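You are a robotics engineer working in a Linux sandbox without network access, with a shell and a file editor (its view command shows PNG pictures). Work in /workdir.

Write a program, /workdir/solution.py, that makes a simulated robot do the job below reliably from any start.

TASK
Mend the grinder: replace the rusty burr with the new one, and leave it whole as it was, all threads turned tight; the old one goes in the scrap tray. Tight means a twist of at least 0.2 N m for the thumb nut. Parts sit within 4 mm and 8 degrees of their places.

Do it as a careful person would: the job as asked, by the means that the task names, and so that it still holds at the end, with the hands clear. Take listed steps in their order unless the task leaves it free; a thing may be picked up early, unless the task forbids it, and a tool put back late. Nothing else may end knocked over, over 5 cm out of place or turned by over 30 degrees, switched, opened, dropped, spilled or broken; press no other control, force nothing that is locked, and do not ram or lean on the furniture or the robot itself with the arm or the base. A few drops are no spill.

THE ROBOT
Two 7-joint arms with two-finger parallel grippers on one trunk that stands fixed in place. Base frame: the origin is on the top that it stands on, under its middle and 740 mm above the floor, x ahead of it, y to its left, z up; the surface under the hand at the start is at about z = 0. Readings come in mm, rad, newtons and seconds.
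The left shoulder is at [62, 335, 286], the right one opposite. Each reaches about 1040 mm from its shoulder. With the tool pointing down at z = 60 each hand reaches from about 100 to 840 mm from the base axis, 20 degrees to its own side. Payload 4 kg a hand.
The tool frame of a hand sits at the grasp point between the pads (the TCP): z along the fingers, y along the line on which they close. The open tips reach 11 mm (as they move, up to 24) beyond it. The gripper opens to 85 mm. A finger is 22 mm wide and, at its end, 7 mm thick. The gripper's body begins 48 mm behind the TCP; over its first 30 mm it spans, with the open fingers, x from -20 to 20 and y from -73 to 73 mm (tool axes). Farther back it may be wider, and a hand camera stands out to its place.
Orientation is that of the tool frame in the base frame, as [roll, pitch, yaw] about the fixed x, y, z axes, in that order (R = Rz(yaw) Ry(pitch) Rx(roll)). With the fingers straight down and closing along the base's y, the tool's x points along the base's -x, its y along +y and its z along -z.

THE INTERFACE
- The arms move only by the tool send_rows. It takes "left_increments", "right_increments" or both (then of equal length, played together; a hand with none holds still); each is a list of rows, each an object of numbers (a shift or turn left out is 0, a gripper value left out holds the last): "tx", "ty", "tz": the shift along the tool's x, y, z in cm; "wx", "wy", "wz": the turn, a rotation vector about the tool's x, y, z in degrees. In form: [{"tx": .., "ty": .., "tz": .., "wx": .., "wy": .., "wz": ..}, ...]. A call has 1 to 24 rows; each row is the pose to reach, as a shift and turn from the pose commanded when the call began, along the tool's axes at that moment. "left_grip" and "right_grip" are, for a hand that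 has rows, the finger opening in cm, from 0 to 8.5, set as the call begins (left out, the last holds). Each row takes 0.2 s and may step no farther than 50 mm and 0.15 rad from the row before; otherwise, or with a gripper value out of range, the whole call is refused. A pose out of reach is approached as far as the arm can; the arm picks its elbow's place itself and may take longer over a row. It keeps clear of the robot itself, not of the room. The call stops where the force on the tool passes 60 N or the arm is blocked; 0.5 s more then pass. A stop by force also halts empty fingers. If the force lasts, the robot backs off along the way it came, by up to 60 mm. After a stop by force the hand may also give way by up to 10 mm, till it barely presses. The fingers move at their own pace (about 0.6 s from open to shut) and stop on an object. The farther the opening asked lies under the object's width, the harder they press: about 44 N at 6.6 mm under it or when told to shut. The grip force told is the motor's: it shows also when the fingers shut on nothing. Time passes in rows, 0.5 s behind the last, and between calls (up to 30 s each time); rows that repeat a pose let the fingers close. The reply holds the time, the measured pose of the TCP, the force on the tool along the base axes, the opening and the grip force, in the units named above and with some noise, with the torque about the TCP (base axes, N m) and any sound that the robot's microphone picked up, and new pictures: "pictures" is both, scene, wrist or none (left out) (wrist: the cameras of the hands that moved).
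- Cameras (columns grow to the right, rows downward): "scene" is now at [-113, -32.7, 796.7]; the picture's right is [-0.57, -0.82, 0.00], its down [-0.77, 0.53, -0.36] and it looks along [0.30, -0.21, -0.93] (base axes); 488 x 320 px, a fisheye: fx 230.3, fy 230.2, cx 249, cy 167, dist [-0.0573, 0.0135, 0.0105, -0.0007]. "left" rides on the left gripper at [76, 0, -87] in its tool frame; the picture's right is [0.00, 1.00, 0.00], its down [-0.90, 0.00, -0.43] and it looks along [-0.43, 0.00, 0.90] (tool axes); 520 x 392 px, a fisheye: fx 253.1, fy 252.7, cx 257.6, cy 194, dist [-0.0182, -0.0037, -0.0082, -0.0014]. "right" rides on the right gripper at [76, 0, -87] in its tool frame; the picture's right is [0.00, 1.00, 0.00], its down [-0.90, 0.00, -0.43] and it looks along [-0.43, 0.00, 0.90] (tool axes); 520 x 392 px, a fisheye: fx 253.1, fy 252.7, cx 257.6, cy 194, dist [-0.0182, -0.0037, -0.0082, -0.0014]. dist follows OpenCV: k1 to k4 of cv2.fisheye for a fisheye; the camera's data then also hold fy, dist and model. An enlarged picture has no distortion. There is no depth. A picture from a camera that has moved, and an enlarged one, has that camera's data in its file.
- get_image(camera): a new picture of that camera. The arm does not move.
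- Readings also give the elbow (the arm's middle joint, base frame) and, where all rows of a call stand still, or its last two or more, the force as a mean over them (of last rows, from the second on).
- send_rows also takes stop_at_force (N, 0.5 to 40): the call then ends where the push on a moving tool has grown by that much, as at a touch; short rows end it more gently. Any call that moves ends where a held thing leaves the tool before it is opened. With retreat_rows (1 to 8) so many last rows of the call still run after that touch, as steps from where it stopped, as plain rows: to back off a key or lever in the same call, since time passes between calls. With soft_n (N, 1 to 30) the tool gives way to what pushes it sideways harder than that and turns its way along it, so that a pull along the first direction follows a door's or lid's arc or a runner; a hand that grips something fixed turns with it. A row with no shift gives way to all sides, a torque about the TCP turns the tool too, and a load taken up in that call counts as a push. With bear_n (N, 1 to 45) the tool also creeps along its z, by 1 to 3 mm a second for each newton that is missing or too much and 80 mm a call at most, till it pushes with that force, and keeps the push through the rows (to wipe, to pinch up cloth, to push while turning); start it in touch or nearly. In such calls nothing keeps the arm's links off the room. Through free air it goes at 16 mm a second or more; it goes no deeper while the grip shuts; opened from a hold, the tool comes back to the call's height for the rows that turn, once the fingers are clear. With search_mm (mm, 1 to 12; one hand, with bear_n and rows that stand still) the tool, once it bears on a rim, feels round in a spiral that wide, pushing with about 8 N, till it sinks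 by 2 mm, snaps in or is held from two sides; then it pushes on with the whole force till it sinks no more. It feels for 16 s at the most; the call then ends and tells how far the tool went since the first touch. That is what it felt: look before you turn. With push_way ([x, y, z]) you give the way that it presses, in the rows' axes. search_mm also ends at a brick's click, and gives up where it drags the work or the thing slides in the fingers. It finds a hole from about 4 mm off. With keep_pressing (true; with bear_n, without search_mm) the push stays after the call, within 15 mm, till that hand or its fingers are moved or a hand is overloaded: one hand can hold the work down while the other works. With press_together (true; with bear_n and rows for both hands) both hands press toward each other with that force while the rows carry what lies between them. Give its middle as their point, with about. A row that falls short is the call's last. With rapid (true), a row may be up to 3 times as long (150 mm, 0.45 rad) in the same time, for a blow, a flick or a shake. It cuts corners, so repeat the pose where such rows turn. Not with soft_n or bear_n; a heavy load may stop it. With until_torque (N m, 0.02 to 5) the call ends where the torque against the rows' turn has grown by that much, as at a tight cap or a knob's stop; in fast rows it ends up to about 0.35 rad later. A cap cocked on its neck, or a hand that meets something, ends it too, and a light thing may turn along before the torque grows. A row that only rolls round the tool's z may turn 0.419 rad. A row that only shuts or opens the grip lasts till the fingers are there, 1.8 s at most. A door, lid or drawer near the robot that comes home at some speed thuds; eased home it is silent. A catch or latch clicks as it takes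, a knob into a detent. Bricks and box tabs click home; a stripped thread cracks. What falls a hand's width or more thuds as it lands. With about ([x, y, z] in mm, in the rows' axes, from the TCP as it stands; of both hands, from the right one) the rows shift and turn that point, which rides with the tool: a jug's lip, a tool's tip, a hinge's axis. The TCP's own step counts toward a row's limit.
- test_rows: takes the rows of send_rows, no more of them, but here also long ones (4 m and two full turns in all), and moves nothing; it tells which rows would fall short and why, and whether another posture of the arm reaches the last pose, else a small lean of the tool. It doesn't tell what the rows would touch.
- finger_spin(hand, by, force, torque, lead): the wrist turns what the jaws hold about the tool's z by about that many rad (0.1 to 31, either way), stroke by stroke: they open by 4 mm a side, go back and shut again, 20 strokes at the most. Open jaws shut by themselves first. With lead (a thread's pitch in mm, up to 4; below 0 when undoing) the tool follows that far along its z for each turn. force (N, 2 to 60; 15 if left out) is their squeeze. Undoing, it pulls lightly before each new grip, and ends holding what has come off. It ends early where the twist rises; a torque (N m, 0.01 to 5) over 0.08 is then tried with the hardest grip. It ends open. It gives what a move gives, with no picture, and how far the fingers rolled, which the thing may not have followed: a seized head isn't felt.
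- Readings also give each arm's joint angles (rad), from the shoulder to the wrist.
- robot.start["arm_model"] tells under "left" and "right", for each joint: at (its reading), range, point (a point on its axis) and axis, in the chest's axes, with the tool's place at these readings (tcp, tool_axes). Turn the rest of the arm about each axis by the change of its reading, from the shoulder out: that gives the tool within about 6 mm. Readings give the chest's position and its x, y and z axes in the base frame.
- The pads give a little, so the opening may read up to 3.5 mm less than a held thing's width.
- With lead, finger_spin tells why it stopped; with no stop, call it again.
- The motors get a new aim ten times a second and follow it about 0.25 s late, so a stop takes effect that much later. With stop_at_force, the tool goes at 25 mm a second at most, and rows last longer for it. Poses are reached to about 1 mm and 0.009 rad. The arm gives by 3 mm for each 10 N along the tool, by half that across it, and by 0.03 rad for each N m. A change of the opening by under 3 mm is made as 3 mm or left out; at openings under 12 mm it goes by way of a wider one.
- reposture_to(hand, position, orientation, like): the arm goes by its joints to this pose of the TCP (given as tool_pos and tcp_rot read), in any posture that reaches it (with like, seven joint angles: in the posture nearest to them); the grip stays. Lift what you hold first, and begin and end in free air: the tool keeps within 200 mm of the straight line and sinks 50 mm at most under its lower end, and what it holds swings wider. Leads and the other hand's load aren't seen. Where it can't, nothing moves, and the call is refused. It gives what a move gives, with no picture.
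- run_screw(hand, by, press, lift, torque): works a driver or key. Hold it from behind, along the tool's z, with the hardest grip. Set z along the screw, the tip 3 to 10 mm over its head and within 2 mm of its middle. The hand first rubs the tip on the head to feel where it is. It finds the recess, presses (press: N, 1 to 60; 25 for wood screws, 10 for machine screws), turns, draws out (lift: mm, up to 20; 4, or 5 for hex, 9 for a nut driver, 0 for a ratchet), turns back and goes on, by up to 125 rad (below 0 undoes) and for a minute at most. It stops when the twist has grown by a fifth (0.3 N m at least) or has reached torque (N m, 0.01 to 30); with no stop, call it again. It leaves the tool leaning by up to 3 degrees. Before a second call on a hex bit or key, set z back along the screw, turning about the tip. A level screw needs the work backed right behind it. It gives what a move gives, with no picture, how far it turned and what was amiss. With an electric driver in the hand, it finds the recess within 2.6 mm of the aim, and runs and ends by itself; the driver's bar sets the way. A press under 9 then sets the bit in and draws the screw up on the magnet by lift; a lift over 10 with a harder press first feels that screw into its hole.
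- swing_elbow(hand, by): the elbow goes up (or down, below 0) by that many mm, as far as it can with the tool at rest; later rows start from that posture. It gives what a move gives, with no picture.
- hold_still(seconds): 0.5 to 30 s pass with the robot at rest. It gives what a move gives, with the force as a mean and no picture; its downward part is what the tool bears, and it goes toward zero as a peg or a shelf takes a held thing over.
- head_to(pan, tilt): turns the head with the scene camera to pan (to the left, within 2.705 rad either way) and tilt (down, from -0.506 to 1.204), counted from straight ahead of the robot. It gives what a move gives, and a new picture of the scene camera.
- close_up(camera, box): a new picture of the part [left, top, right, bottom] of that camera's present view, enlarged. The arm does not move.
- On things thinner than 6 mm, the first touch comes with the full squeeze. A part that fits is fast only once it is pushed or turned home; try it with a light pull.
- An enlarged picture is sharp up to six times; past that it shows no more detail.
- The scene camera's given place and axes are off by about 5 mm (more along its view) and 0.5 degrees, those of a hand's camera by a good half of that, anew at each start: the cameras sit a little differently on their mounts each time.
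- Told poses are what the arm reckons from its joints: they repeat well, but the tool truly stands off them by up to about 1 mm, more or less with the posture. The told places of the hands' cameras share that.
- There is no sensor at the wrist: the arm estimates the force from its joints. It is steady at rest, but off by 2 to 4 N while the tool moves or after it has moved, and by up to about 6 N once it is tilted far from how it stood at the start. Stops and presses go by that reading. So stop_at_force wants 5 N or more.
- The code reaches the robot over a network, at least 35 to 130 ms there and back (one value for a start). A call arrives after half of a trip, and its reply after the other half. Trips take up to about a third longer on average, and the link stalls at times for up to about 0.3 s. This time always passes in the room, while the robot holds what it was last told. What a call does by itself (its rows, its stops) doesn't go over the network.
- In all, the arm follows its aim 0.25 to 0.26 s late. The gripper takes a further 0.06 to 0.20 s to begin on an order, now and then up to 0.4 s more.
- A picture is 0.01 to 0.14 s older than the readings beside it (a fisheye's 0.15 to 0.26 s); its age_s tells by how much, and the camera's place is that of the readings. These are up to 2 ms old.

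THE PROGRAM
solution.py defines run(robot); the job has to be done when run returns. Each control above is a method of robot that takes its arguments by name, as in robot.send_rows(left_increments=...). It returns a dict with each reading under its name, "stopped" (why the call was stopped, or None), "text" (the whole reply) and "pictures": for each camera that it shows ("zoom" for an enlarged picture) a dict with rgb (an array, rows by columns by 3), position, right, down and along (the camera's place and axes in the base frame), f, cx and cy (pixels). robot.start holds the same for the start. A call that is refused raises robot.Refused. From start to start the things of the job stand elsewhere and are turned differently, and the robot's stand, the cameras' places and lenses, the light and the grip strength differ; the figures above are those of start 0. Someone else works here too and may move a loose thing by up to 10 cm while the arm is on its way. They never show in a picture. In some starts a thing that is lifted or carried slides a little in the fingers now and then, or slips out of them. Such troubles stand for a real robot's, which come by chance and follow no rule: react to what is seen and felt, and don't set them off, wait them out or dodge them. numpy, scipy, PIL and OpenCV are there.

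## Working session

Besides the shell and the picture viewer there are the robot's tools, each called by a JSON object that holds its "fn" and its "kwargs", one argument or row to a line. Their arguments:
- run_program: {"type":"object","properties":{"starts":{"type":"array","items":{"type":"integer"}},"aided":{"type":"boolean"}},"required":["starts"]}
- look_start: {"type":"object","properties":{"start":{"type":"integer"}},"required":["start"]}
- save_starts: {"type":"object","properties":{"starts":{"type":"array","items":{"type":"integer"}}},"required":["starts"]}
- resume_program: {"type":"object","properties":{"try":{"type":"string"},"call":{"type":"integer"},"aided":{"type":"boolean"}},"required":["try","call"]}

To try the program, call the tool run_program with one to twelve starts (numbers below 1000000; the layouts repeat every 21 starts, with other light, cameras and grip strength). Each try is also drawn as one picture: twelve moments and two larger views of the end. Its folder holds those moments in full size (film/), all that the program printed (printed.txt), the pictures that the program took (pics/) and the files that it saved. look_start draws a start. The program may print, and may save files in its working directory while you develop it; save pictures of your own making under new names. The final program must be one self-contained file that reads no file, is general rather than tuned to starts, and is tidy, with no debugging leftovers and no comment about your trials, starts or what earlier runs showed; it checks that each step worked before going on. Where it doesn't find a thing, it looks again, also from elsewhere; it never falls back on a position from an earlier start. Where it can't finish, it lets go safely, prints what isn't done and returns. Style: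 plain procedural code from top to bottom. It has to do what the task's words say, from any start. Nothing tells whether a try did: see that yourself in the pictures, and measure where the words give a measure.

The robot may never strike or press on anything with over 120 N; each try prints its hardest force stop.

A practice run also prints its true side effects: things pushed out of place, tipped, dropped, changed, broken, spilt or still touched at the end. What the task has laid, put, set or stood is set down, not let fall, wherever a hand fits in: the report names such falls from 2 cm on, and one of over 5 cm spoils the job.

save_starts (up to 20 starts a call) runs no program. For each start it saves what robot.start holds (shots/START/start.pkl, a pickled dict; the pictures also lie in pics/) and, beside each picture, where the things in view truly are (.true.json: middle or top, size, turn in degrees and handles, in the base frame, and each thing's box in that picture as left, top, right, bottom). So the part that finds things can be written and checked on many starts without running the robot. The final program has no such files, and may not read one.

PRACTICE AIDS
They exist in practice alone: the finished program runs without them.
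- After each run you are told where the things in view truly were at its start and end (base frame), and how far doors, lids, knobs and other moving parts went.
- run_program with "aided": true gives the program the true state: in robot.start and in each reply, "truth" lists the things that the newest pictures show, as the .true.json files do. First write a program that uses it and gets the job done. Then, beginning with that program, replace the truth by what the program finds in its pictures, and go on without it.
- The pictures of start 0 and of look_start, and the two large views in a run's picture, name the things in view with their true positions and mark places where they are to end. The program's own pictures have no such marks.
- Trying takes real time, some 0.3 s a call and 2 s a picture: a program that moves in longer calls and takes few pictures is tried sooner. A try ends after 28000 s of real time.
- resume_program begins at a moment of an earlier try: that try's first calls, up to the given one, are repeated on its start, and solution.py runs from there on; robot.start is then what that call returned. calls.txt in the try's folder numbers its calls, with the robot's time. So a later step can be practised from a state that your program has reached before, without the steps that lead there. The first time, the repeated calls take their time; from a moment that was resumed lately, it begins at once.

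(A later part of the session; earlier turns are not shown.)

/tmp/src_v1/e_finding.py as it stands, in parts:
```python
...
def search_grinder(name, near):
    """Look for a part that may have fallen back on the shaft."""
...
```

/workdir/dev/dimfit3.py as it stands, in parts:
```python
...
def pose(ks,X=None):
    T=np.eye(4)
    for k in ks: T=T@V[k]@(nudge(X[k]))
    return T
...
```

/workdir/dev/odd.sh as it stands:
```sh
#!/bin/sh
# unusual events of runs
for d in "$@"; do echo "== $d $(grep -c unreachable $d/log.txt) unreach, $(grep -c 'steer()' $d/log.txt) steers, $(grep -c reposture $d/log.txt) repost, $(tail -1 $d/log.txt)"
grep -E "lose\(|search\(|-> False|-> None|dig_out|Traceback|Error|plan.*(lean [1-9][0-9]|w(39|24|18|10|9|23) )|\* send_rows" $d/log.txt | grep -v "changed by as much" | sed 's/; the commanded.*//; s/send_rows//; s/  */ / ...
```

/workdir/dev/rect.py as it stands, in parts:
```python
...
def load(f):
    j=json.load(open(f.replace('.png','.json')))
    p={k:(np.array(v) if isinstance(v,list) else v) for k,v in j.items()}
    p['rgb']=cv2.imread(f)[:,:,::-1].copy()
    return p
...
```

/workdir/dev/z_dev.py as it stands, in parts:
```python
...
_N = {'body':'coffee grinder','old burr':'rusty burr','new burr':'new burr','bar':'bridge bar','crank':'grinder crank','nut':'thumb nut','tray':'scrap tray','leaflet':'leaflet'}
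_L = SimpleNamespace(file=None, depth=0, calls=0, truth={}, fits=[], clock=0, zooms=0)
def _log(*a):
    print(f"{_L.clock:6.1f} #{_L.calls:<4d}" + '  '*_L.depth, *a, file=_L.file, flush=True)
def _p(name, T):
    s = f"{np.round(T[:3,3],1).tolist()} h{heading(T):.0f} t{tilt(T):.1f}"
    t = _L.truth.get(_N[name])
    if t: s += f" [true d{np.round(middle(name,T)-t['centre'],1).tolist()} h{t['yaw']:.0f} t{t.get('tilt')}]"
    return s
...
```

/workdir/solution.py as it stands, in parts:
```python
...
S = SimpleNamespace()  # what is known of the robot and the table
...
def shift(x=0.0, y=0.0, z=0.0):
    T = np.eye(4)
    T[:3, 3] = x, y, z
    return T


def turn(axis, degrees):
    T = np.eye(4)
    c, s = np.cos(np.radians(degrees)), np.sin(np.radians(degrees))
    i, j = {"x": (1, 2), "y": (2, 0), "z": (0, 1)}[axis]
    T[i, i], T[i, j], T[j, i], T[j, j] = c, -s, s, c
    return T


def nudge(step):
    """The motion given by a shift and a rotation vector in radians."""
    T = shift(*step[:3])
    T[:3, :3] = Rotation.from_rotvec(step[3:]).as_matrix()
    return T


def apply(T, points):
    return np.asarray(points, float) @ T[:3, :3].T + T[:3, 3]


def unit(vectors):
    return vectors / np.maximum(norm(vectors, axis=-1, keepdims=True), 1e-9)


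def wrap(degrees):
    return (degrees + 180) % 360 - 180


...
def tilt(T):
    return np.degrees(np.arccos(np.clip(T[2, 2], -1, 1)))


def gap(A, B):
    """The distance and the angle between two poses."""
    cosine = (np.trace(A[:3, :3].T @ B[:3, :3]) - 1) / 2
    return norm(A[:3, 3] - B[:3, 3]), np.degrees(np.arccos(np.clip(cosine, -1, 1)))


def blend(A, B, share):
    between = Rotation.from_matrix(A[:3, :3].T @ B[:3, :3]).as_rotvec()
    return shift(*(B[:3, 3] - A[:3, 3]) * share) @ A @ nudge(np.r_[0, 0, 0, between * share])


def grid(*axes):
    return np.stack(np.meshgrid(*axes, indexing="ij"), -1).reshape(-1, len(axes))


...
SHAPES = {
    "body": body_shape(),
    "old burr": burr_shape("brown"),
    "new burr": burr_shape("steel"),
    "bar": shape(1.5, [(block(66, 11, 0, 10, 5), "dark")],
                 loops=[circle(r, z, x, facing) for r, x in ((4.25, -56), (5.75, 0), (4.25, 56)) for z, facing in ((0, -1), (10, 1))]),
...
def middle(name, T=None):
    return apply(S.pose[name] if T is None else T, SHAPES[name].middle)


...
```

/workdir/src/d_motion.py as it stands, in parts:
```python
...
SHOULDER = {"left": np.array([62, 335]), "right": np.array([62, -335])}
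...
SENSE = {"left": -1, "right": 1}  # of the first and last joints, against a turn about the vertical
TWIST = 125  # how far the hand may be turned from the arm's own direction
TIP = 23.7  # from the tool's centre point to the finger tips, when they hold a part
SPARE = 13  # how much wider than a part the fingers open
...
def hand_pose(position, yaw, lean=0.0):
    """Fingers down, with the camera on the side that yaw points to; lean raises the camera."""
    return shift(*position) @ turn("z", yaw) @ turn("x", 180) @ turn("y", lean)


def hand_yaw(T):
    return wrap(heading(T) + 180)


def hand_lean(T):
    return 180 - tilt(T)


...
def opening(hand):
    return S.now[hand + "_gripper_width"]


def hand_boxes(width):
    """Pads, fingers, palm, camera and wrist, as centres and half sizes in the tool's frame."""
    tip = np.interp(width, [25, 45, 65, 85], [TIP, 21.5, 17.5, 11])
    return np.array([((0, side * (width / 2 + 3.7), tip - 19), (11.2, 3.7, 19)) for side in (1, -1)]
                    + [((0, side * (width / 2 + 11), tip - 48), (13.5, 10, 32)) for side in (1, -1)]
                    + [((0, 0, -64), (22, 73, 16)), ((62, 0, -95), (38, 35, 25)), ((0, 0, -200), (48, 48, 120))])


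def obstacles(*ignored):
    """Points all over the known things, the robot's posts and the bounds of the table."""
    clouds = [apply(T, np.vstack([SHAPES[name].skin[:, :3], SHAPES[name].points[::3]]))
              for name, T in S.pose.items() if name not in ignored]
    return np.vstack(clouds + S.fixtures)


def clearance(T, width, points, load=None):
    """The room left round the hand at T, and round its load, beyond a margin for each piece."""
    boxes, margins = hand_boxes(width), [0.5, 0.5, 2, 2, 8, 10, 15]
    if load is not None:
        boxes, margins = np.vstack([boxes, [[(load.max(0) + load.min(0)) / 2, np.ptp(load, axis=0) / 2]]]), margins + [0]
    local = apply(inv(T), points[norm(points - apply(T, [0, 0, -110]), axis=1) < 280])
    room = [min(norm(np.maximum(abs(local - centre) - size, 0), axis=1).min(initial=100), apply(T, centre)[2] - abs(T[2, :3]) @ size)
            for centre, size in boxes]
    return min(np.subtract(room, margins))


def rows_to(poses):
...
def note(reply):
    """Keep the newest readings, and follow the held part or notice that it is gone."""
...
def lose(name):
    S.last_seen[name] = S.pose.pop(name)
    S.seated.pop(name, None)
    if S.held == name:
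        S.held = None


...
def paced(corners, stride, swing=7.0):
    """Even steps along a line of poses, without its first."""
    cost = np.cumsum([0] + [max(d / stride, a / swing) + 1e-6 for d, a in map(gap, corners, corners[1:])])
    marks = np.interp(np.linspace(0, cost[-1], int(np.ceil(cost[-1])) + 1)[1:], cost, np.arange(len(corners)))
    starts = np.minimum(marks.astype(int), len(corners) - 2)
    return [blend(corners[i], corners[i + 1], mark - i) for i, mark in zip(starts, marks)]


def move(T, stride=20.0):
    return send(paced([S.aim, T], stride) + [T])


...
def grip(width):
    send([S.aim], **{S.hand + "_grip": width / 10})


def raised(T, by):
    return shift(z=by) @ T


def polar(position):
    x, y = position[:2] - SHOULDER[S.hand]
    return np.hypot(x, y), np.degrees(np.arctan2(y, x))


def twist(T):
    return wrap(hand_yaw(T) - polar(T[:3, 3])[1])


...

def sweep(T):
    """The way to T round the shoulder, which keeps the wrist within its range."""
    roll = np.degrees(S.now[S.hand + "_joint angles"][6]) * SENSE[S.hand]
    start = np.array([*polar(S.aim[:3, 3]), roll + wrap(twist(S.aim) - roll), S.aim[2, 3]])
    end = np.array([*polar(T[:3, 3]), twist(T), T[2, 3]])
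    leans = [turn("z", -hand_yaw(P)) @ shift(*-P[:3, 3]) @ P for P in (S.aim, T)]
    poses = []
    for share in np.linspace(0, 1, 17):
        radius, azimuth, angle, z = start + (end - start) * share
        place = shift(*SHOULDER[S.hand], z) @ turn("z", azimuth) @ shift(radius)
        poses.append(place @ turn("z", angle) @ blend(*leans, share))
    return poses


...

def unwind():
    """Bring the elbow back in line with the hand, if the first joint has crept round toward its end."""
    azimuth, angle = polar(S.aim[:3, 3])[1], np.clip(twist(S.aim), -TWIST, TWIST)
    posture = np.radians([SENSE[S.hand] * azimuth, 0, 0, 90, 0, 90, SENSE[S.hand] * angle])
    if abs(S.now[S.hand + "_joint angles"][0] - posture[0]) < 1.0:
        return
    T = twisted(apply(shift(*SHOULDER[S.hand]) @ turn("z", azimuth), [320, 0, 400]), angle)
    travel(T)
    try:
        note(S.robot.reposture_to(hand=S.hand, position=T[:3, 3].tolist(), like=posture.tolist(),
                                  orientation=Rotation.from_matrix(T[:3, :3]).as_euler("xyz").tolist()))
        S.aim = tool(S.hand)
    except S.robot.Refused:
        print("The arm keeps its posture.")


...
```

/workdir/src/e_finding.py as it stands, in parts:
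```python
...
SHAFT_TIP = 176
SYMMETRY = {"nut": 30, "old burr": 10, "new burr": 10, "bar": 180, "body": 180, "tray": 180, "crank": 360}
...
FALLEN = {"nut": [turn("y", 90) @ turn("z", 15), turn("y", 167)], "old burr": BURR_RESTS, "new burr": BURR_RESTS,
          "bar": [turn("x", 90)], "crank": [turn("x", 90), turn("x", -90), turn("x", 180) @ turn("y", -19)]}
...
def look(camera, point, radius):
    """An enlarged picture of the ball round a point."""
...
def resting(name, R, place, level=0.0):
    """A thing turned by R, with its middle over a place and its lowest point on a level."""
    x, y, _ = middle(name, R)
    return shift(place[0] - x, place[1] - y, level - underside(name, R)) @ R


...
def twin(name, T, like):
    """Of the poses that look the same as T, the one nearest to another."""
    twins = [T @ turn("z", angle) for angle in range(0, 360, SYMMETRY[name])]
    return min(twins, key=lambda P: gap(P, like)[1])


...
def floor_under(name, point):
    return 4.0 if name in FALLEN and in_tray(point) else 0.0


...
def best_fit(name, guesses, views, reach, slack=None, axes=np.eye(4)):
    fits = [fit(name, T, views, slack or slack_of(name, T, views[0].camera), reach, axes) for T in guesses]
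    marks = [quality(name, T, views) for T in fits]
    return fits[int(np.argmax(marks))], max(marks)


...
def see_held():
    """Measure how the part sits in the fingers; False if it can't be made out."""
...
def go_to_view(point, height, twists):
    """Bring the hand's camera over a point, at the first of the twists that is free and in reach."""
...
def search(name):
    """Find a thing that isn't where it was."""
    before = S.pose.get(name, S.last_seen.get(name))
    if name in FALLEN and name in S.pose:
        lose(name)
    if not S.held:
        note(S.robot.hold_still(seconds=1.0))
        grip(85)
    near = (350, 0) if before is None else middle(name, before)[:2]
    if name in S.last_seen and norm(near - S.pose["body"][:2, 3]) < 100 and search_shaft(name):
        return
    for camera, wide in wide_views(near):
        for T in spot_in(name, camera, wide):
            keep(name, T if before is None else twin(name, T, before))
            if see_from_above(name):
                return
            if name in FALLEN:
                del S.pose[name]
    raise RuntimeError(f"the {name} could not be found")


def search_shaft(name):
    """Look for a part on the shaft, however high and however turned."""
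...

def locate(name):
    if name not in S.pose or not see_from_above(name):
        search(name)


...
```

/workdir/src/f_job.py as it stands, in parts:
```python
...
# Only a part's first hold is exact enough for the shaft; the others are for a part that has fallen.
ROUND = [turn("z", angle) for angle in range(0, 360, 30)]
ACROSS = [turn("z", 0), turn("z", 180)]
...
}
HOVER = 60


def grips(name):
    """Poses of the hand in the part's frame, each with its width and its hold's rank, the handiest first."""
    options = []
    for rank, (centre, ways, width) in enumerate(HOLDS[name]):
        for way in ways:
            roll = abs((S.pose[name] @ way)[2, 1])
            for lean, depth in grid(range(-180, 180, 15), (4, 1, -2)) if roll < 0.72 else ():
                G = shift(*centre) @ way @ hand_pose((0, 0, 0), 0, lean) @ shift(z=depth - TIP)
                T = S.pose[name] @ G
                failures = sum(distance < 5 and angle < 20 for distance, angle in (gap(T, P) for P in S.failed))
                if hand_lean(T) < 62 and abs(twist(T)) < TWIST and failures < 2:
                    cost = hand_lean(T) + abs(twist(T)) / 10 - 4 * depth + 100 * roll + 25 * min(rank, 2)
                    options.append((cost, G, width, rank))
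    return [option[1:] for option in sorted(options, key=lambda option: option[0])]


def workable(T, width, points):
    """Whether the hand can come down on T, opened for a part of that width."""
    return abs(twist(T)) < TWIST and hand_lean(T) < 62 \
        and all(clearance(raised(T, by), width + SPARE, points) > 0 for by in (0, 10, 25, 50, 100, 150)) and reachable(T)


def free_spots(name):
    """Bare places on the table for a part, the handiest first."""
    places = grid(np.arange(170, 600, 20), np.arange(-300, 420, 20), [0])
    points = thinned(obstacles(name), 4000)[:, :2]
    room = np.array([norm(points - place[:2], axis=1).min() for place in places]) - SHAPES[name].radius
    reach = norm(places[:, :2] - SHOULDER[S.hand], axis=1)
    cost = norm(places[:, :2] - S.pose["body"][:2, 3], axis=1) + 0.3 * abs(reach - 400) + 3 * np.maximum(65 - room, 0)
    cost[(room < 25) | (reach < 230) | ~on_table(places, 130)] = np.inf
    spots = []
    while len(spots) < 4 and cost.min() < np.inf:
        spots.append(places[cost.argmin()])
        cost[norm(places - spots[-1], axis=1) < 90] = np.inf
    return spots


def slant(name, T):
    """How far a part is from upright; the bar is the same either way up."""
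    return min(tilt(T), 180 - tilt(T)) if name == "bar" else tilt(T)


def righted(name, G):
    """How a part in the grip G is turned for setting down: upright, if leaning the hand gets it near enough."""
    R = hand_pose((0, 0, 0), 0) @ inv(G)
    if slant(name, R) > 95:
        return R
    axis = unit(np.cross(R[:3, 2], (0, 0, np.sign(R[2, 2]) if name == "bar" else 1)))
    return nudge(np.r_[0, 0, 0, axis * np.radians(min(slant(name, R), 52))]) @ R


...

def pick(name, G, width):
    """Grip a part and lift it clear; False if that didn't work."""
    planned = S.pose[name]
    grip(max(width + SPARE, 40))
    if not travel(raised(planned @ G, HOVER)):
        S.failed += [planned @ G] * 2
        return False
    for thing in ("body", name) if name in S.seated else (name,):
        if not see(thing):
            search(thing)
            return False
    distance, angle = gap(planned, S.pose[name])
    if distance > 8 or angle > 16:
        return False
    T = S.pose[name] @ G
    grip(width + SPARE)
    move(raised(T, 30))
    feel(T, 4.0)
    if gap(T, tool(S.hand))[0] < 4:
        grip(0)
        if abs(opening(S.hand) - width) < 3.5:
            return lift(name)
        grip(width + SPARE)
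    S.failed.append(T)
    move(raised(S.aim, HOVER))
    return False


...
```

View /tmp/a.png

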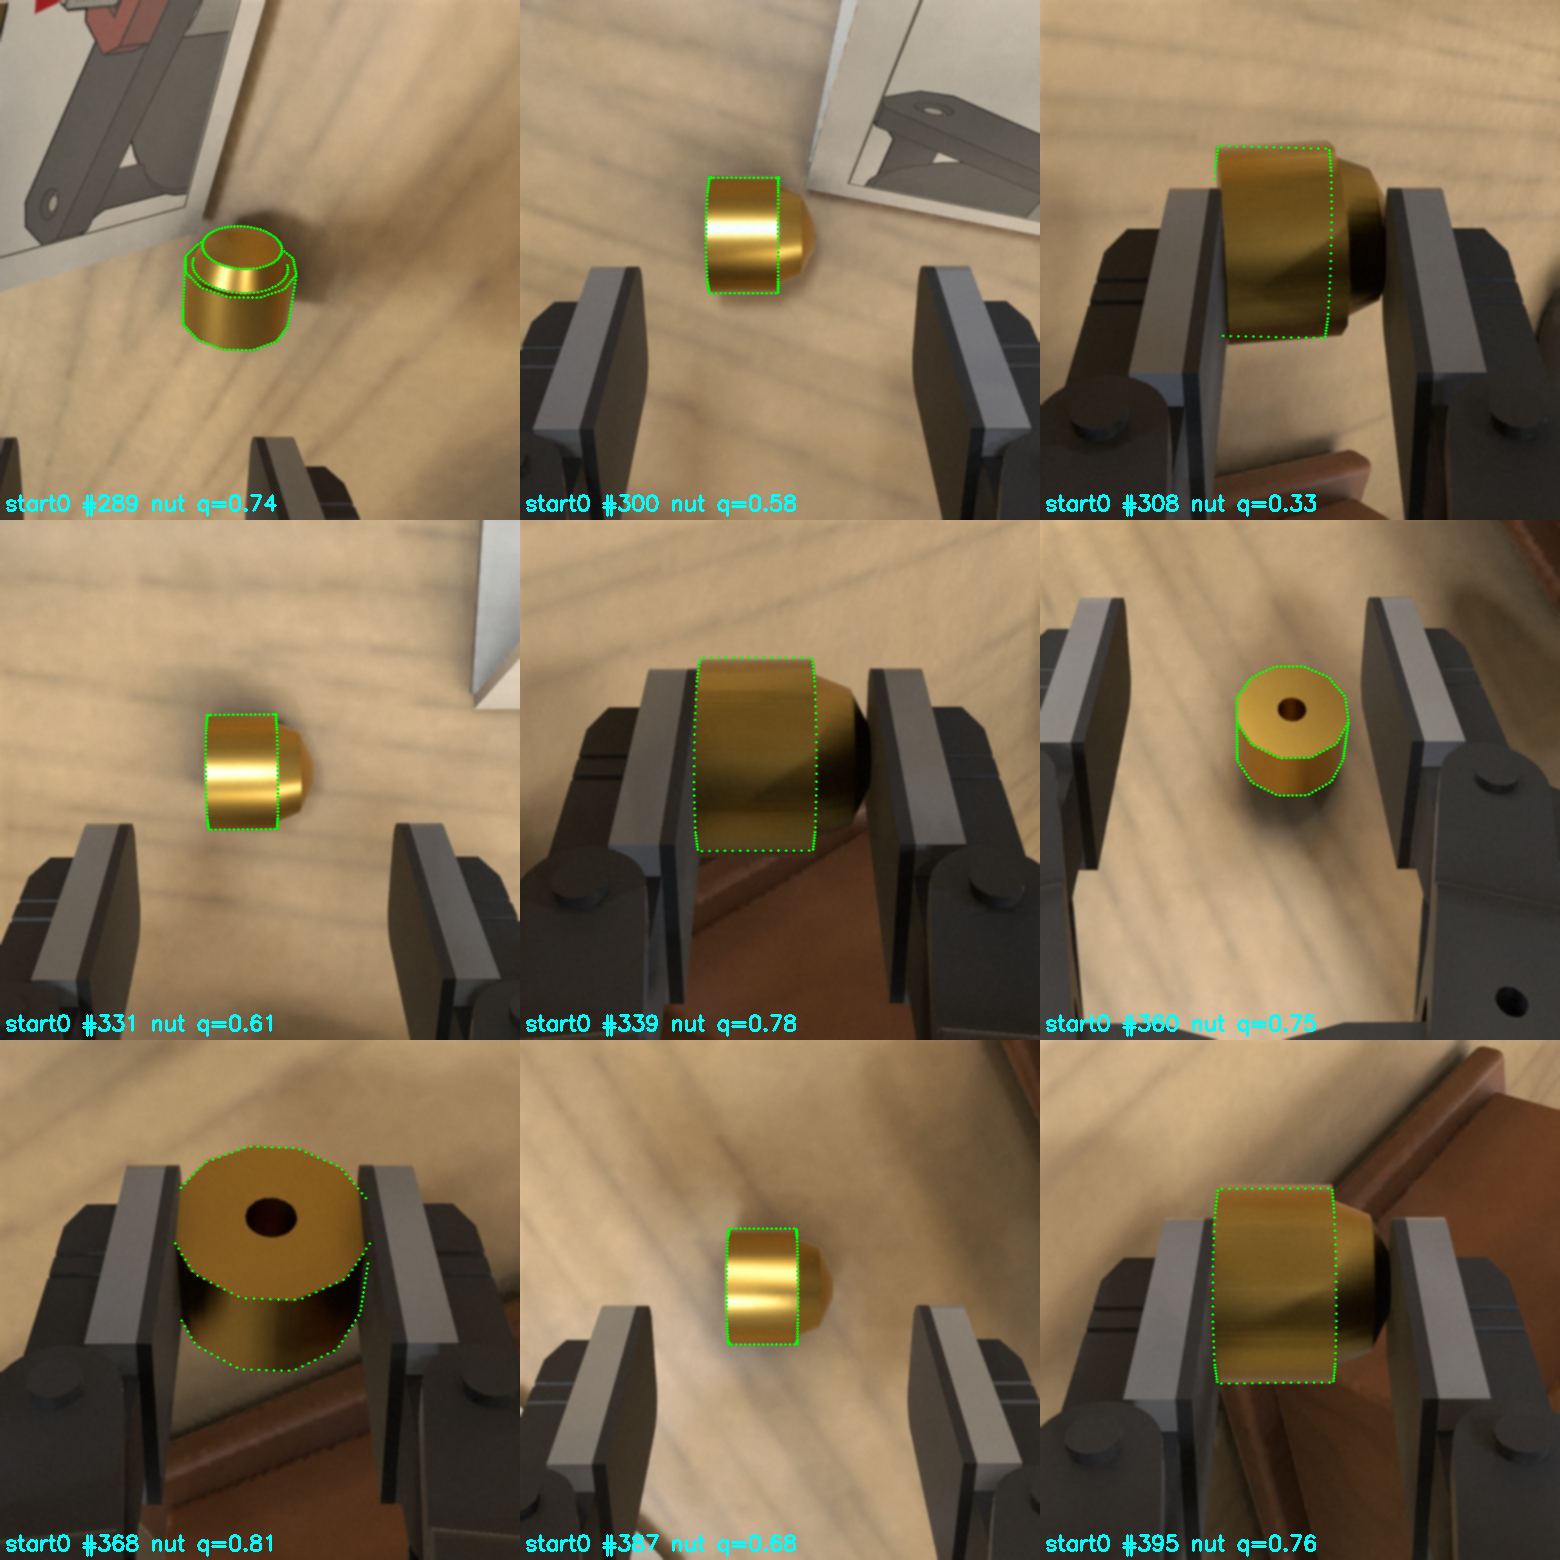

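```bash
cd /workdir && for f in runs/*/log.txt; do grep -A7 "left the tool" $f | grep -E "left the tool|lose|fit (nut|bar|crank|old|new)" | sed 's/stopped in row/row/; s/(left hand): the held.*//; s/  */ /g' | cut -c1-170 | sed "s|^|$(basename $(dirname $f)) |"; done | head -70; N=30 dev/odd.sh runs/020_start16 runs/020_start9
```

```text
016_start1  288.1 #201 * send_rows [272.4, -240.9, 177.6] F [-0.5, 0.1, -0.8] w 0.0 ['row 5 
016_start1  288.1 #201 lose(bar) -> [272.0, -240.0, 153.0]
016_start1  294.9 #207 fit bar left[207] q=0.77 e=0.77 c=0.92 [279.3, -242.9, -0.0] h53 t0.0 [true d[-1.7, 0.1, -0.0] h53 t180]
016_start1  298.2 #210 fit bar left[210] q=0.80 e=0.80 c=0.88 [279.5, -243.4, -0.0] h53 t0.0 [true d[-1.5, -0.4, -0.0] h53 t180]
016_start2  221.6 #153 * send_rows [204.9, 109.9, 193.4] F [-0.2, 0.7, -0.2] w 5.5 ['row 6 
016_start2  221.6 #153 lose(crank) -> [205.0, 110.0, 168.0]
016_start2  226.8 #160 fit crank left[160] q=0.76 e=0.76 c=0.99 [205.7, 109.4, 153.3] h-86 t0.8 [true d[0.5, -0.4, 0.1] h-85 t0]
016_start2  349.5 #255 * send_rows [462.4, 317.9, 223.9] F [0.3, 1.2, 0.5] w 0.0 ['heard: thud', 'row 7 
016_start2  349.5 #255 lose(bar) -> [463.0, 319.0, 199.0]
016_start2  355.4 #261 fit bar left[261] q=0.53 e=0.53 c=0.79 [18.8, 297.0, 10.1] h-87 t90.0 [true d[-447.9, -40.0, 5.1] h-23 t0]
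016_start2  355.4 #262 fit bar left[262] q=0.43 e=0.43 c=0.73 [351.4, -133.8, 16.4] h-158 t99.3 [true d[-115.7, -470.7, 10.6] h-23 t0]
016_start2  355.4 #263 fit bar left[263] q=0.82 e=0.82 c=0.91 [467.6, 332.6, 0.0] h156 t0.0 [true d[0.6, 0.6, 0.0] h-23 t0]
020_start0  391.3 #273 * send_rows [382.2, 102.4, 219.6] F [0.5, -1.0, -0.6] w 0.0 ['heard: thud', 'row 6 
020_start0  391.3 #273 lose(nut) -> [382.0, 102.0, 193.0]
020_start0  396.2 #279 fit nut left[279] q=0.58 e=0.58 c=0.83 [432.6, 163.3, 12.5] h-71 t89.9 [true d[-0.7, 0.4, 0.5] h19 t90]
020_start0  396.2 #280 fit nut left[280] q=0.00 e=0.00 c=0.00 [309.8, -180.7, 4.0] h15 t0.0 [true d[-127.2, -332.7, 3.5] h19 t90]
020_start0  396.2 #281 fit nut left[281] q=0.00 e=0.35 c=0.00 [322.5, -145.4, 27.7] h-107 t165.0 [true d[-115.8, -300.1, 4.6] h19 t90]
020_start0  402.4 #284 fit nut left[284] q=0.67 e=0.67 c=0.92 [432.6, 163.1, 12.1] h-71 t90.4 [true d[-0.7, 0.2, 0.1] h19 t90]
020_start16  285.4 #190 * send_rows [220.8, -201.4, 242.9] F [-0.8, 1.2, -0.3] w 0.0 ['heard: thud', 'row 6 
020_start16  285.4 #190 lose(old burr) -> [222.0, -202.0, 188.0]
020_start16  290.2 #196 fit old burr left[196] q=0.64 e=0.64 c=1.00 [361.8, -81.1, 22.3] h-52 t102.0 [true d[-1.0, 1.1, 2.3] h-148 t101]
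020_start16  295.1 #199 fit old burr left[199] q=0.59 e=0.59 c=1.00 [364.6, -82.3, 22.8] h90 t103.4 [true d[1.3, -0.1, 2.2] h-148 t101]
020_start16  299.2 #204 fit old burr left[204] q=0.47 e=0.47 c=0.98 [364.4, -81.6, 20.0] h88 t101.2 [true d[1.2, 0.4, 0.4] h-148 t101]
020_start16  306.9 #209 * send_rows [379.7, -111.2, 53.0] F [-0.8, -0.1, 0.7] w 0.0 ['row 6 
020_start16  306.9 #209 lose(old burr) -> [364.0, -82.0, 41.0]
020_start16  313.4 #215 fit old burr left[215] q=0.53 e=0.53 c=1.00 [373.1, -75.7, 18.8] h-62 t101.1 [true d[1.2, 0.5, -0.8] h-157 t101]
020_start16  313.4 #216 fit old burr left[216] q=0.00 e=0.07 c=0.00 [205.7, -292.8, 23.6] h-25 t100.2 [true d[-155.9, -205.8, 4.4] h-157 t101]
020_start16  313.4 #217 fit old burr left[217] q=0.00 e=0.08 c=0.00 [217.2, -200.5, 27.7] h-3 t110.2 [true d[-143.3, -104.5, 4.4] h-157 t101]
020_start16  319.4 #220 fit old burr left[220] q=0.60 e=0.60 c=1.00 [373.1, -77.5, 23.4] h86 t103.7 [true d[1.1, -1.0, 2.8] h-157 t101]
020_start16  434.9 #312 * send_rows [510.0, 141.9, 43.4] F [-0.6, 0.5, -1.2] w 0.0 ['row 5 
020_start16  434.9 #312 lose(crank) -> [510.0, 143.0, 18.0]
020_start16  442.9 #318 fit crank left[318] q=0.68 e=0.68 c=0.94 [509.1, 142.4, 0.0] h-88 t0.0 [true d[0.9, 0.4, -0.5] h-88 t0]
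020_start16  447.0 #321 fit crank left[321] q=0.74 e=0.74 c=0.92 [509.2, 142.7, 0.0] h-88 t0.0 [true d[0.9, 0.7, -0.5] h-88 t0]
020_start16  452.1 #326 fit crank left[326] q=0.73 e=0.73 c=0.86 [509.6, 142.6, 0.0] h-87 t0.0 [true d[1.5, 0.6, -0.5] h-88 t0]
== runs/020_start16 6 unreach, 4 steers, 0 repost,  657.6 #434  cpu 56
 46.3 #37 search(new burr)
 46.3 #37 lose(new burr) -> [364.0, 103.0, 0.0]
 285.4 #190 * [220.8, -201.4, 242.9] F [-0.8, 1.2, -0.3] w 0.0 ['heard: thud', 'stopped in row 6 (left hand): the held thing left the tool
 285.4 #190 lose(old burr) -> [222.0, -202.0, 188.0]
 285.4 #190 search(old burr)
 295.1 #201 plan(old burr,tray) -> tray w22 lean 12 twist -2 grip [9.5, -16.5, 29.9]
 306.9 #209 * [379.7, -111.2, 53.0] F [-0.8, -0.1, 0.7] w 0.0 ['stopped in row 6 (left hand): the held thing left the tool
 306.9 #209 lose(old burr) -> [364.0, -82.0, 41.0]
 306.9 #209 pick(old burr,22) -> False w=0.0
 306.9 #209 search(old burr)
 343.0 #239 search(old burr)
 343.0 #239 lose(old burr) -> [208.0, -226.0, 27.0]
 434.9 #312 * [510.0, 141.9, 43.4] F [-0.6, 0.5, -1.2] w 0.0 ['stopped in row 5 (left hand): the held thing left the tool
 434.9 #312 lose(crank) -> [510.0, 143.0, 18.0]
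 434.9 #312 pick(crank,22) -> False w=0.0
 434.9 #312 search(crank)
== runs/020_start9 5 unreach, 4 steers, 0 repost,  608.7 #394  cpu 45
 280.8 #188 plan(new burr,shaft) -> table w22 lean 30 twist 10 grip [4.9, -8.5, 52.1]
 286.1 #191 search(new burr)
 286.1 #191 lose(new burr) -> [87.0, 230.0, 0.0]
 303.5 #203 pick(new burr,22) -> False w=85.2
 303.5 #211 plan(new burr,shaft) -> table w22 lean 30 twist 50 grip [4.9, -8.5, 52.1]
```

```bash
cd /workdir && python3 - <<'E'
import pickle,numpy as np,glob
f=sorted(glob.glob('shots/*/start.pkl'))[0]
s=pickle.load(open(f,'rb'))
m=s['arm_model']['left']
print(type(m), m.keys() if isinstance(m,dict) else '')
print(m)
E
grep -c . runs/020_start3/log.txt; sed -n '/bring(crank,table)/,/bring(old/p' runs/020_start3/log.txt | cut -c1-150
```

```text
<class 'dict'> dict_keys(['at', 'range', 'point', 'axis', 'slides', 'tcp', 'tool_axes'])
{'at': [0.41312, 0.43197, 1.13987, 1.34722, -0.39043, 1.60047, -2.46493], 'range': [[-3.05433, 3.05433], [-2.19911, 2.19911], [-3.05433, 3.05433], [0.03491, 2.53073], [-3.05433, 3.05433], [-2.04204, 2.04204], [-3.05433, 3.05433]], 'point': [[60.0, 330.0, -128.3], [62.2, 334.9, 0.0], [145.4, 305.4, 191.1], [229.8, 265.5, 379.7], [396.0, 391.3, 383.7], [478.7, 457.5, 387.0], [479.0, 457.5, 219.6]], 'axis': [[0.0, 0.0, -1.0], [0.4015, 0.9159, 0.0], [0.3834, -0.1681, 0.9082], [-0.588, 0.7138, 0.3804], [0.7795, 0.6257, 0.0309], [-0.626, 0.7798, 0.0], [0.001, 0.0008, -1.0]], 'slides': [False, False, False, False, False, False, False], 'tcp': [479.1, 457.6, 77.5], 'tool_axes': [[-1.0, 0.0003, -0.0009], [0.0003, 1.0, 0.0008], [0.001, 0.0008, -1.0]]}
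160
 200.0 #117  bring(crank,table)
 200.0 #119    plan(crank,table) -> table w22 lean 0 twist -60 grip [1.0, 0.0, 25.2]
 205.2 #123      fit body left[122, 123] q=0.70 e=0.70 c=0.75 [198.0, 153.4, 0.0] h-113 t0.0 [true d[3.0, -0.6, 0.0] h-113 t0]
 205.2 #124      fit crank left[124] q=0.81 e=0.81 c=0.98 [198.1, 153.2, 153.5] h-113 t0.2 [true d[0.6, -0.4, 0.1] h-113 t0]
 214.3 #129      feel True aim [197.7, 152.3, 213.2] off [-0.23, 0.46, -0.05] F [0.0, 1.0, 1.3]
 214.3 #129    pick(crank,22) -> True w=22.0
 214.3 #129    set_down(table)
 218.0 #132        fit crank left[132] held q=0.76 e=0.76 c=0.91 [379.5, 281.9, 44.0] h-76 t0.1 [true d[-0.1, 0.2, 0.4] h-76 t0]
 218.0 #132      see_held() -> True in hand [-0.86, -0.47, 25.65] tilt 0.2
 222.5 #134      * send_rows [380.2, 280.2, 25.6] F [-1.2, 0.6, 1.8] w 22.0 ["stopped in row 9 (left hand): the force on the tool changed by as much a
 222.5 #134      feel False aim [379.6, 279.8, 22.6] off [0.64, 0.4, 2.95] F [-1.2, 0.6, 1.8]
 226.3 #138      fit crank left[138] q=0.64 e=0.64 c=0.93 [379.4, 281.0, -0.0] h-75 t0.0 [true d[0.1, 0.3, -0.5] h-76 t0]
 226.3 #138  bring(bar,table)
 226.3 #140    plan(bar,table) -> table w22 lean 0 twist -60 grip [0.0, 0.0, 25.2]
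 231.4 #144      fit body left[143, 144] q=0.68 e=0.68 c=0.81 [198.0, 153.1, -0.0] h-113 t0.0 [true d[3.0, -0.9, -0.0] h-113 t0]
 231.4 #145      fit bar left[145] q=0.78 e=0.78 c=0.99 [197.9, 153.3, 142.9] h-113 t0.3 [true d[-0.1, 0.3, -0.1] h-113 t0]
 241.1 #150      feel True aim [197.9, 153.4, 213.4] off [-1.17, 0.29, 0.57] F [0.5, 1.4, -2.9]
 241.1 #150    pick(bar,22) -> True w=22.0
 241.1 #150    set_down(table)
 245.1 #153        fit bar left[153] held q=0.79 e=0.79 c=0.86 [288.8, 400.5, 45.3] h-44 t1.0 [true d[-0.1, 0.5, -0.7] h-44 t0]
 245.1 #153      see_held() -> True in hand [-0.51, -0.1, 25.47] tilt 0.8
 249.7 #155      * send_rows [290.0, 400.0, 24.9] F [-1.3, 1.4, -1.0] w 22.0 ["stopped in row 9 (left hand): the force on the tool changed by as much 
 249.7 #155      feel False aim [290.0, 399.8, 22.5] off [-0.04, 0.17, 2.43] F [-1.3, 1.4, -1.0]
 253.4 #159      fit bar left[159] q=0.70 e=0.70 c=0.91 [289.9, 400.4, -0.0] h-44 t0.0 [true d[-0.1, 0.4, -0.0] h-44 t0]
 253.4 #159  bring(old burr,tray)
```

```bash
cd /workdir && cp -r src /tmp/src_v2 && python3 - <<'E'
import re
def sub(path, old, new, count=1):
    s=open(path).read()
    assert s.count(old)>=1, (path, old[:60])
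    open(path,'w').write(s.replace(old,new,count))
def between(path, start, end, new):
    s=open(path).read()
    i=s.index(start); j=s.index(end,i)
    open(path,'w').write(s[:i]+new+s[j:])
D='src/d_motion.py'; F='src/f_job.py'
sub(D,'((0, 0, -200), (48, 48, 120))])','((0, 0, -220), (48, 48, 140))])')
sub(D,'points[norm(points - apply(T, [0, 0, -110]), axis=1) < 280])','points[norm(points - apply(T, [0, 0, -130]), axis=1) < 300])')
between(D,'def sweep(T):','def unwind():','''def sweep(T, z):
    """The way to T on a level: round the shoulder, which keeps the wrist in its range, and with the fingers straight down."""
    roll = np.degrees(S.now[S.hand + "_joint angles"][6]) * SENSE[S.hand]
    start = (*polar(S.aim[:3, 3]), roll + wrap(twist(S.aim) - roll))
    end = (*polar(T[:3, 3]), twist(T))
    level = [shift(*SHOULDER[S.hand], z) @ turn("z", azimuth) @ hand_pose((radius, 0, 0), angle)
             for radius, azimuth, angle in np.linspace(start, end, 17)]
    up, down = (raised(P, max(0, min(z, 200) - P[2, 3])) for P in (S.aim, T))
    return [up] + level + [down]


def reachable(T):
    """Whether the arm can come down on T from above, with some lean to spare."""
    if abs(twist(T)) > TWIST or hand_lean(T) > LEAN:
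        return False
    key = tuple(np.round(T[:3] / (0.2, 0.2, 0.2, 15)).ravel())
    if key not in S.in_reach:
        way = sweep(T, max(230, T[2, 3]))[2::2] + [T, blend(hand_pose(T[:3, 3], hand_yaw(T)), T, 1.2)]
        try:
            S.in_reach[key] = "every row is in reach" in S.robot.test_rows(**rows_to(way))["text"]
        except S.robot.Refused:
            S.in_reach[key] = False
    return S.in_reach[key]


def travel(T):
    """Go up, over whatever stands in the way, and down to T."""
    points = obstacles(S.held)
    load = apply(S.in_hand, SHAPES[S.held].corners) if S.held else None
    level = max(S.aim[2, 3], T[2, 3])
    for z in np.arange(level, max(level, 420) + 1, 25):
        way = sweep(T, z)
        if all(clearance(P, opening(S.hand), points, load) > 10 for P in way):
            break
    return send(paced([S.aim] + way + [T], 30.0) + [T])


''')
sub(D,'TIP = 23.7','LEAN = 50  # and how far it may lean\nTIP = 23.7')
between(F,'ROUND = [turn','HOVER = 60','''ROUND = None
ACROSS = [turn("z", 0), turn("z", 180)]
THROUGH = [turn("x", 90), turn("x", -90)]
BURR_HOLDS = [((0, 0, 35), ROUND, 22), ((0, 0, 5), ROUND, 39)]
HOLDS = {
    "nut": [((0, 0, 7), ROUND, 25), ((0, 0, 11.5), THROUGH, 23)],
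    "old burr": BURR_HOLDS,
    "new burr": BURR_HOLDS,
    "bar": [((x, 0, 5.5), ACROSS, 22) for x in (0, 28, -28, 50, -50)] + [((x, 0, 5), THROUGH, 10) for x in (20, -20)],
    "crank": [((1, 0, 5.5), ACROSS, 22), ((83, 0, 30), ROUND, 24), ((45, 0, 5.5), ACROSS, 18), ((30, 0, 4.5), THROUGH, 9)],
}
STANDS = 32  # a part set down at this slant still tips on to its base
''')
between(F,'def grips(name):','def workable','''def grips(name):
    """Poses of the hand in the part's frame, each with its width and its hold's rank, the handiest first."""
    part, options = S.pose[name], []
    level = np.degrees(np.arctan2(part[2, 1], part[2, 0])) if tilt(part) > 12 else 15
    for rank, (centre, ways, width) in enumerate(HOLDS[name]):
        for way in ways or [turn("z", level + angle) for angle in range(0, 360, 30)]:
            roll = abs((part @ way)[2, 1])
            for lean, depth in grid(range(-180, 180, 15), (4, 1)) if roll < 0.72 else ():
                G = shift(*centre) @ way @ hand_pose((0, 0, 0), 0, lean) @ shift(z=depth - TIP)
                T = part @ G
                failures = sum(distance < 5 and angle < 20 for distance, angle in (gap(T, P) for P in S.failed))
                if hand_lean(T) < LEAN and abs(twist(T)) < TWIST and failures < 2:
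                    cost = hand_lean(T) + abs(twist(T)) / 10 - 4 * depth + 100 * roll + 25 * min(rank, 2)
                    options.append((cost, G, width, rank))
    return [option[1:] for option in sorted(options, key=lambda option: option[0])]


''')
sub(F,'return abs(twist(T)) < TWIST and hand_lean(T) < 62 \\','return abs(twist(T)) < TWIST and hand_lean(T) < LEAN \\')
sub(F,'''    cost = norm(places[:, :2] - S.pose["body"][:2, 3], axis=1) + 0.3 * abs(reach - 400) + 3 * np.maximum(65 - room, 0)
''','''    wanted = 65 if slant(name, S.pose[name]) < STANDS else 160
    cost = norm(places[:, :2] - S.pose["body"][:2, 3], axis=1) + 0.3 * abs(reach - 400) + 3 * np.maximum(wanted - room, 0)
''')
between(F,'def righted(name, G):','def pick(','''def righted(name, R):
    """A turn that leaves a part nearly upright, made exactly so."""
    if slant(name, R) > 12:
        return R
    axis = unit(np.cross(R[:3, 2], (0, 0, np.sign(R[2, 2]))))
    return nudge(np.r_[0, 0, 0, axis * np.radians(slant(name, R))]) @ R


def targets(name, where, G, spots, allowed=180):
    """Poses for the part at a destination, in the grip G and within a slant: the most upright and handiest first."""
    if where == "shaft":
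        seat = S.pose["body"] @ S.seat[name]
        poses = [seat @ turn("z", angle) for angle in range(0, 360, SYMMETRY[name])]
        poses.sort(key=lambda T: gap(T, seat)[1] if name == "bar" else abs(twist(T @ G)))
        return [T for T in poses if hand_lean(T @ G) < 15]
    turns = [righted(name, hand_pose((0, 0, 0), 0, lean) @ inv(G)) for lean in (0, 15, -15, 30, -30, 45)]
    turns.sort(key=lambda R: slant(name, R) > 1 if where == "tray" else (slant(name, R) + 5) // 10)
    poses = []
    for R in [R for R in turns if slant(name, R) < allowed]:
        for place in [middle("tray")] if where == "tray" else spots:
            for angle in (np.clip(twist(S.pose[name] @ G), -60, 60), 0, 60, -60, 120, -120):
                yaw = polar(place)[1] + angle - hand_yaw(R @ G)
                poses.append(resting(name, turn("z", yaw) @ R, place, floor_under(name, place)))
    return poses


def plan(name, where):
    """A grip, its width and where it takes the part: to its destination, or else to a better place on the table."""
    unwind()
    everything, others, spots = obstacles(), obstacles(name), free_spots(name)
    options, free = grips(name), {}
    stops = [(where, 181 if where == "tray" else 1), ("table", STANDS), ("table", slant(name, S.pose[name]) - 55), ("table", 181)]
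    for stop, allowed in stops:
        for index, (G, width, rank) in enumerate(options):
            goals = [] if free.get(index) is False or (stop == "shaft" and rank > 0) else targets(name, stop, G, spots, allowed)
            if goals and index not in free:
                free[index] = workable(S.pose[name] @ G, width, everything)
            if goals and free[index] and any(workable(raised(T @ G, 3), width, others) for T in goals):
                return G, width, stop
    return None


''')
sub(F,'''        see_held()
        T = goal @ inv(S.in_hand)
        move(raised(T, 14))
''','''        gripped = S.in_hand
        if see_held() and gap(twin(name, S.in_hand, gripped), gripped)[1] > 15:
            continue
        T = goal @ inv(S.in_hand)
        move(raised(T, 14))
''')
E
cat > dev/z_chaos.py <<'E'

# ---- development: injected drops, saved states and resuming
import copy
_C = SimpleNamespace(rng=None, at=None, states={}, step=0, drops=0)
_send, _lift = send, lift
def lift(name):
    if _C.rng is None: _C.rng = np.random.default_rng(int(abs(S.pose['body'][:2, 3]).sum() * 1000) + CHAOS['seed'])
    _C.at = None
    if _C.drops < CHAOS['most'] and name in CHAOS['parts'] and _C.rng.random() < CHAOS['p']:
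        _C.at = _L.clock + (_C.rng.uniform(1.0, 5.5) if _C.rng.random() < 0.8 else _C.rng.uniform(5, 11))
    return _lift(name)
def send(poses, **options):
    if not S.held: _C.at = None
    if _C.at is None or len(poses) < 2 or _L.clock + 0.2 * len(poses) < _C.at: return _send(poses, **options)
    k = int(np.clip((_C.at - _L.clock) / 0.2, 0, len(poses) - 2)); _C.at = None; name = S.held
    if k and not _send(poses[:k], **options): return False
    if not S.held: return False
    _C.drops += 1
    _log(f'CHAOS drop {name} from', np.round(S.pose[name][:3, 3] - S.pose['body'][:3, 3]).tolist())
    _send(poses[k:k + 3], left_grip=(S.held_width + 6) / 10)
    grip(0)
    if S.held: lose(S.held)
    return False
def _snapshot():
    _C.states[_L.calls] = (_C.step, copy.deepcopy({k: v for k, v in vars(S).items() if k not in ('robot', 'now')}))
_plan, _search = plan, search
def plan(name, where):
    _snapshot(); return _plan(name, where)
def search(name):
    if name in FALLEN and 'body' in S.pose and not S.held: _snapshot()
    _search(name)
    t = _L.truth.get(_N[name])
    if t and name in FALLEN: _log('FOUND', name, 'rel', np.round(np.subtract(t['centre'], S.pose['body'][:3, 3])).tolist(), _p(name, S.pose[name]))
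_ORDER = [("nut", "table"), ("crank", "table"), ("bar", "table"), ("old burr", "tray"), ("new burr", "shaft"), ("bar", "shaft"), ("crank", "shaft"), ("nut", "shaft")]
_bring = bring
def bring(name, where):
    if _L.depth == 0 and (name, where) in _ORDER: _C.step = _ORDER.index((name, where))
    return _bring(name, where)
_run0 = _run
def _run(robot):
    try:
        if not CHAOS.get('resume'): return _run0(robot)
        folder, call, steps = CHAOS['resume']
        step, state = pickle.load(open(f'/workdir/runs/{folder}/states.pkl', 'rb'))[call]
        vars(S).update(state); S.robot, S.now, _L.calls = robot, robot.start, call
        note(robot.hold_still(seconds=0.5))
        for name, where in _ORDER[step:step + steps]: bring(name, where)
        print('resumed steps done')
    finally:
        pickle.dump(_C.states, open('states.pkl', 'wb'))
E
cat > dev/mk.sh <<'E'
#!/bin/sh
# mk.sh final | mk.sh [p [parts [seed [most [resume]]]]]
cd /workdir; cat src/[a-y]_*.py > solution.py
if [ "$1" != final ]; then
cat dev/z_dev.py dev/z_chaos.py >> solution.py
echo "CHAOS = dict(p=${1:-0}, parts='${2:-nut,crank,bar,old burr,new burr}', seed=${3:-0}, most=${4:-4}, resume=${5:-None})" >> solution.py
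fi
python3 -c "import ast;ast.parse(open('/workdir/solution.py').read())" && wc -l solution.py
E
python3 - <<'E'
p='/workdir/src/e_finding.py'
s=open(p).read()
s=s.replace('''norm(near - S.pose["body"][:2, 3]) < 100 and search_shaft(name):
        return
''','''norm(near - S.pose["body"][:2, 3]) < 100 and (search_shaft(name) or search_grinder(name)):
        return
''')
s=s.replace('''def locate(name):''','''def search_grinder(name):
    views = []
    for twists in ((-100, -70), (0, 30, -30), (100, 70)):
        if go_to_view(apply(S.pose["body"], [0, 0, SHAFT_TIP]), 110, twists):
            views.append(look(S.hand, apply(S.pose["body"], [0, 0, 110]), 125))
    best_fit(name, [S.last_seen[name]], views, 3.0)
    return False


def locate(name):''')
open(p,'w').write(s)
E
dev/mk.sh 0.35
```

```text
1485 solution.py
```

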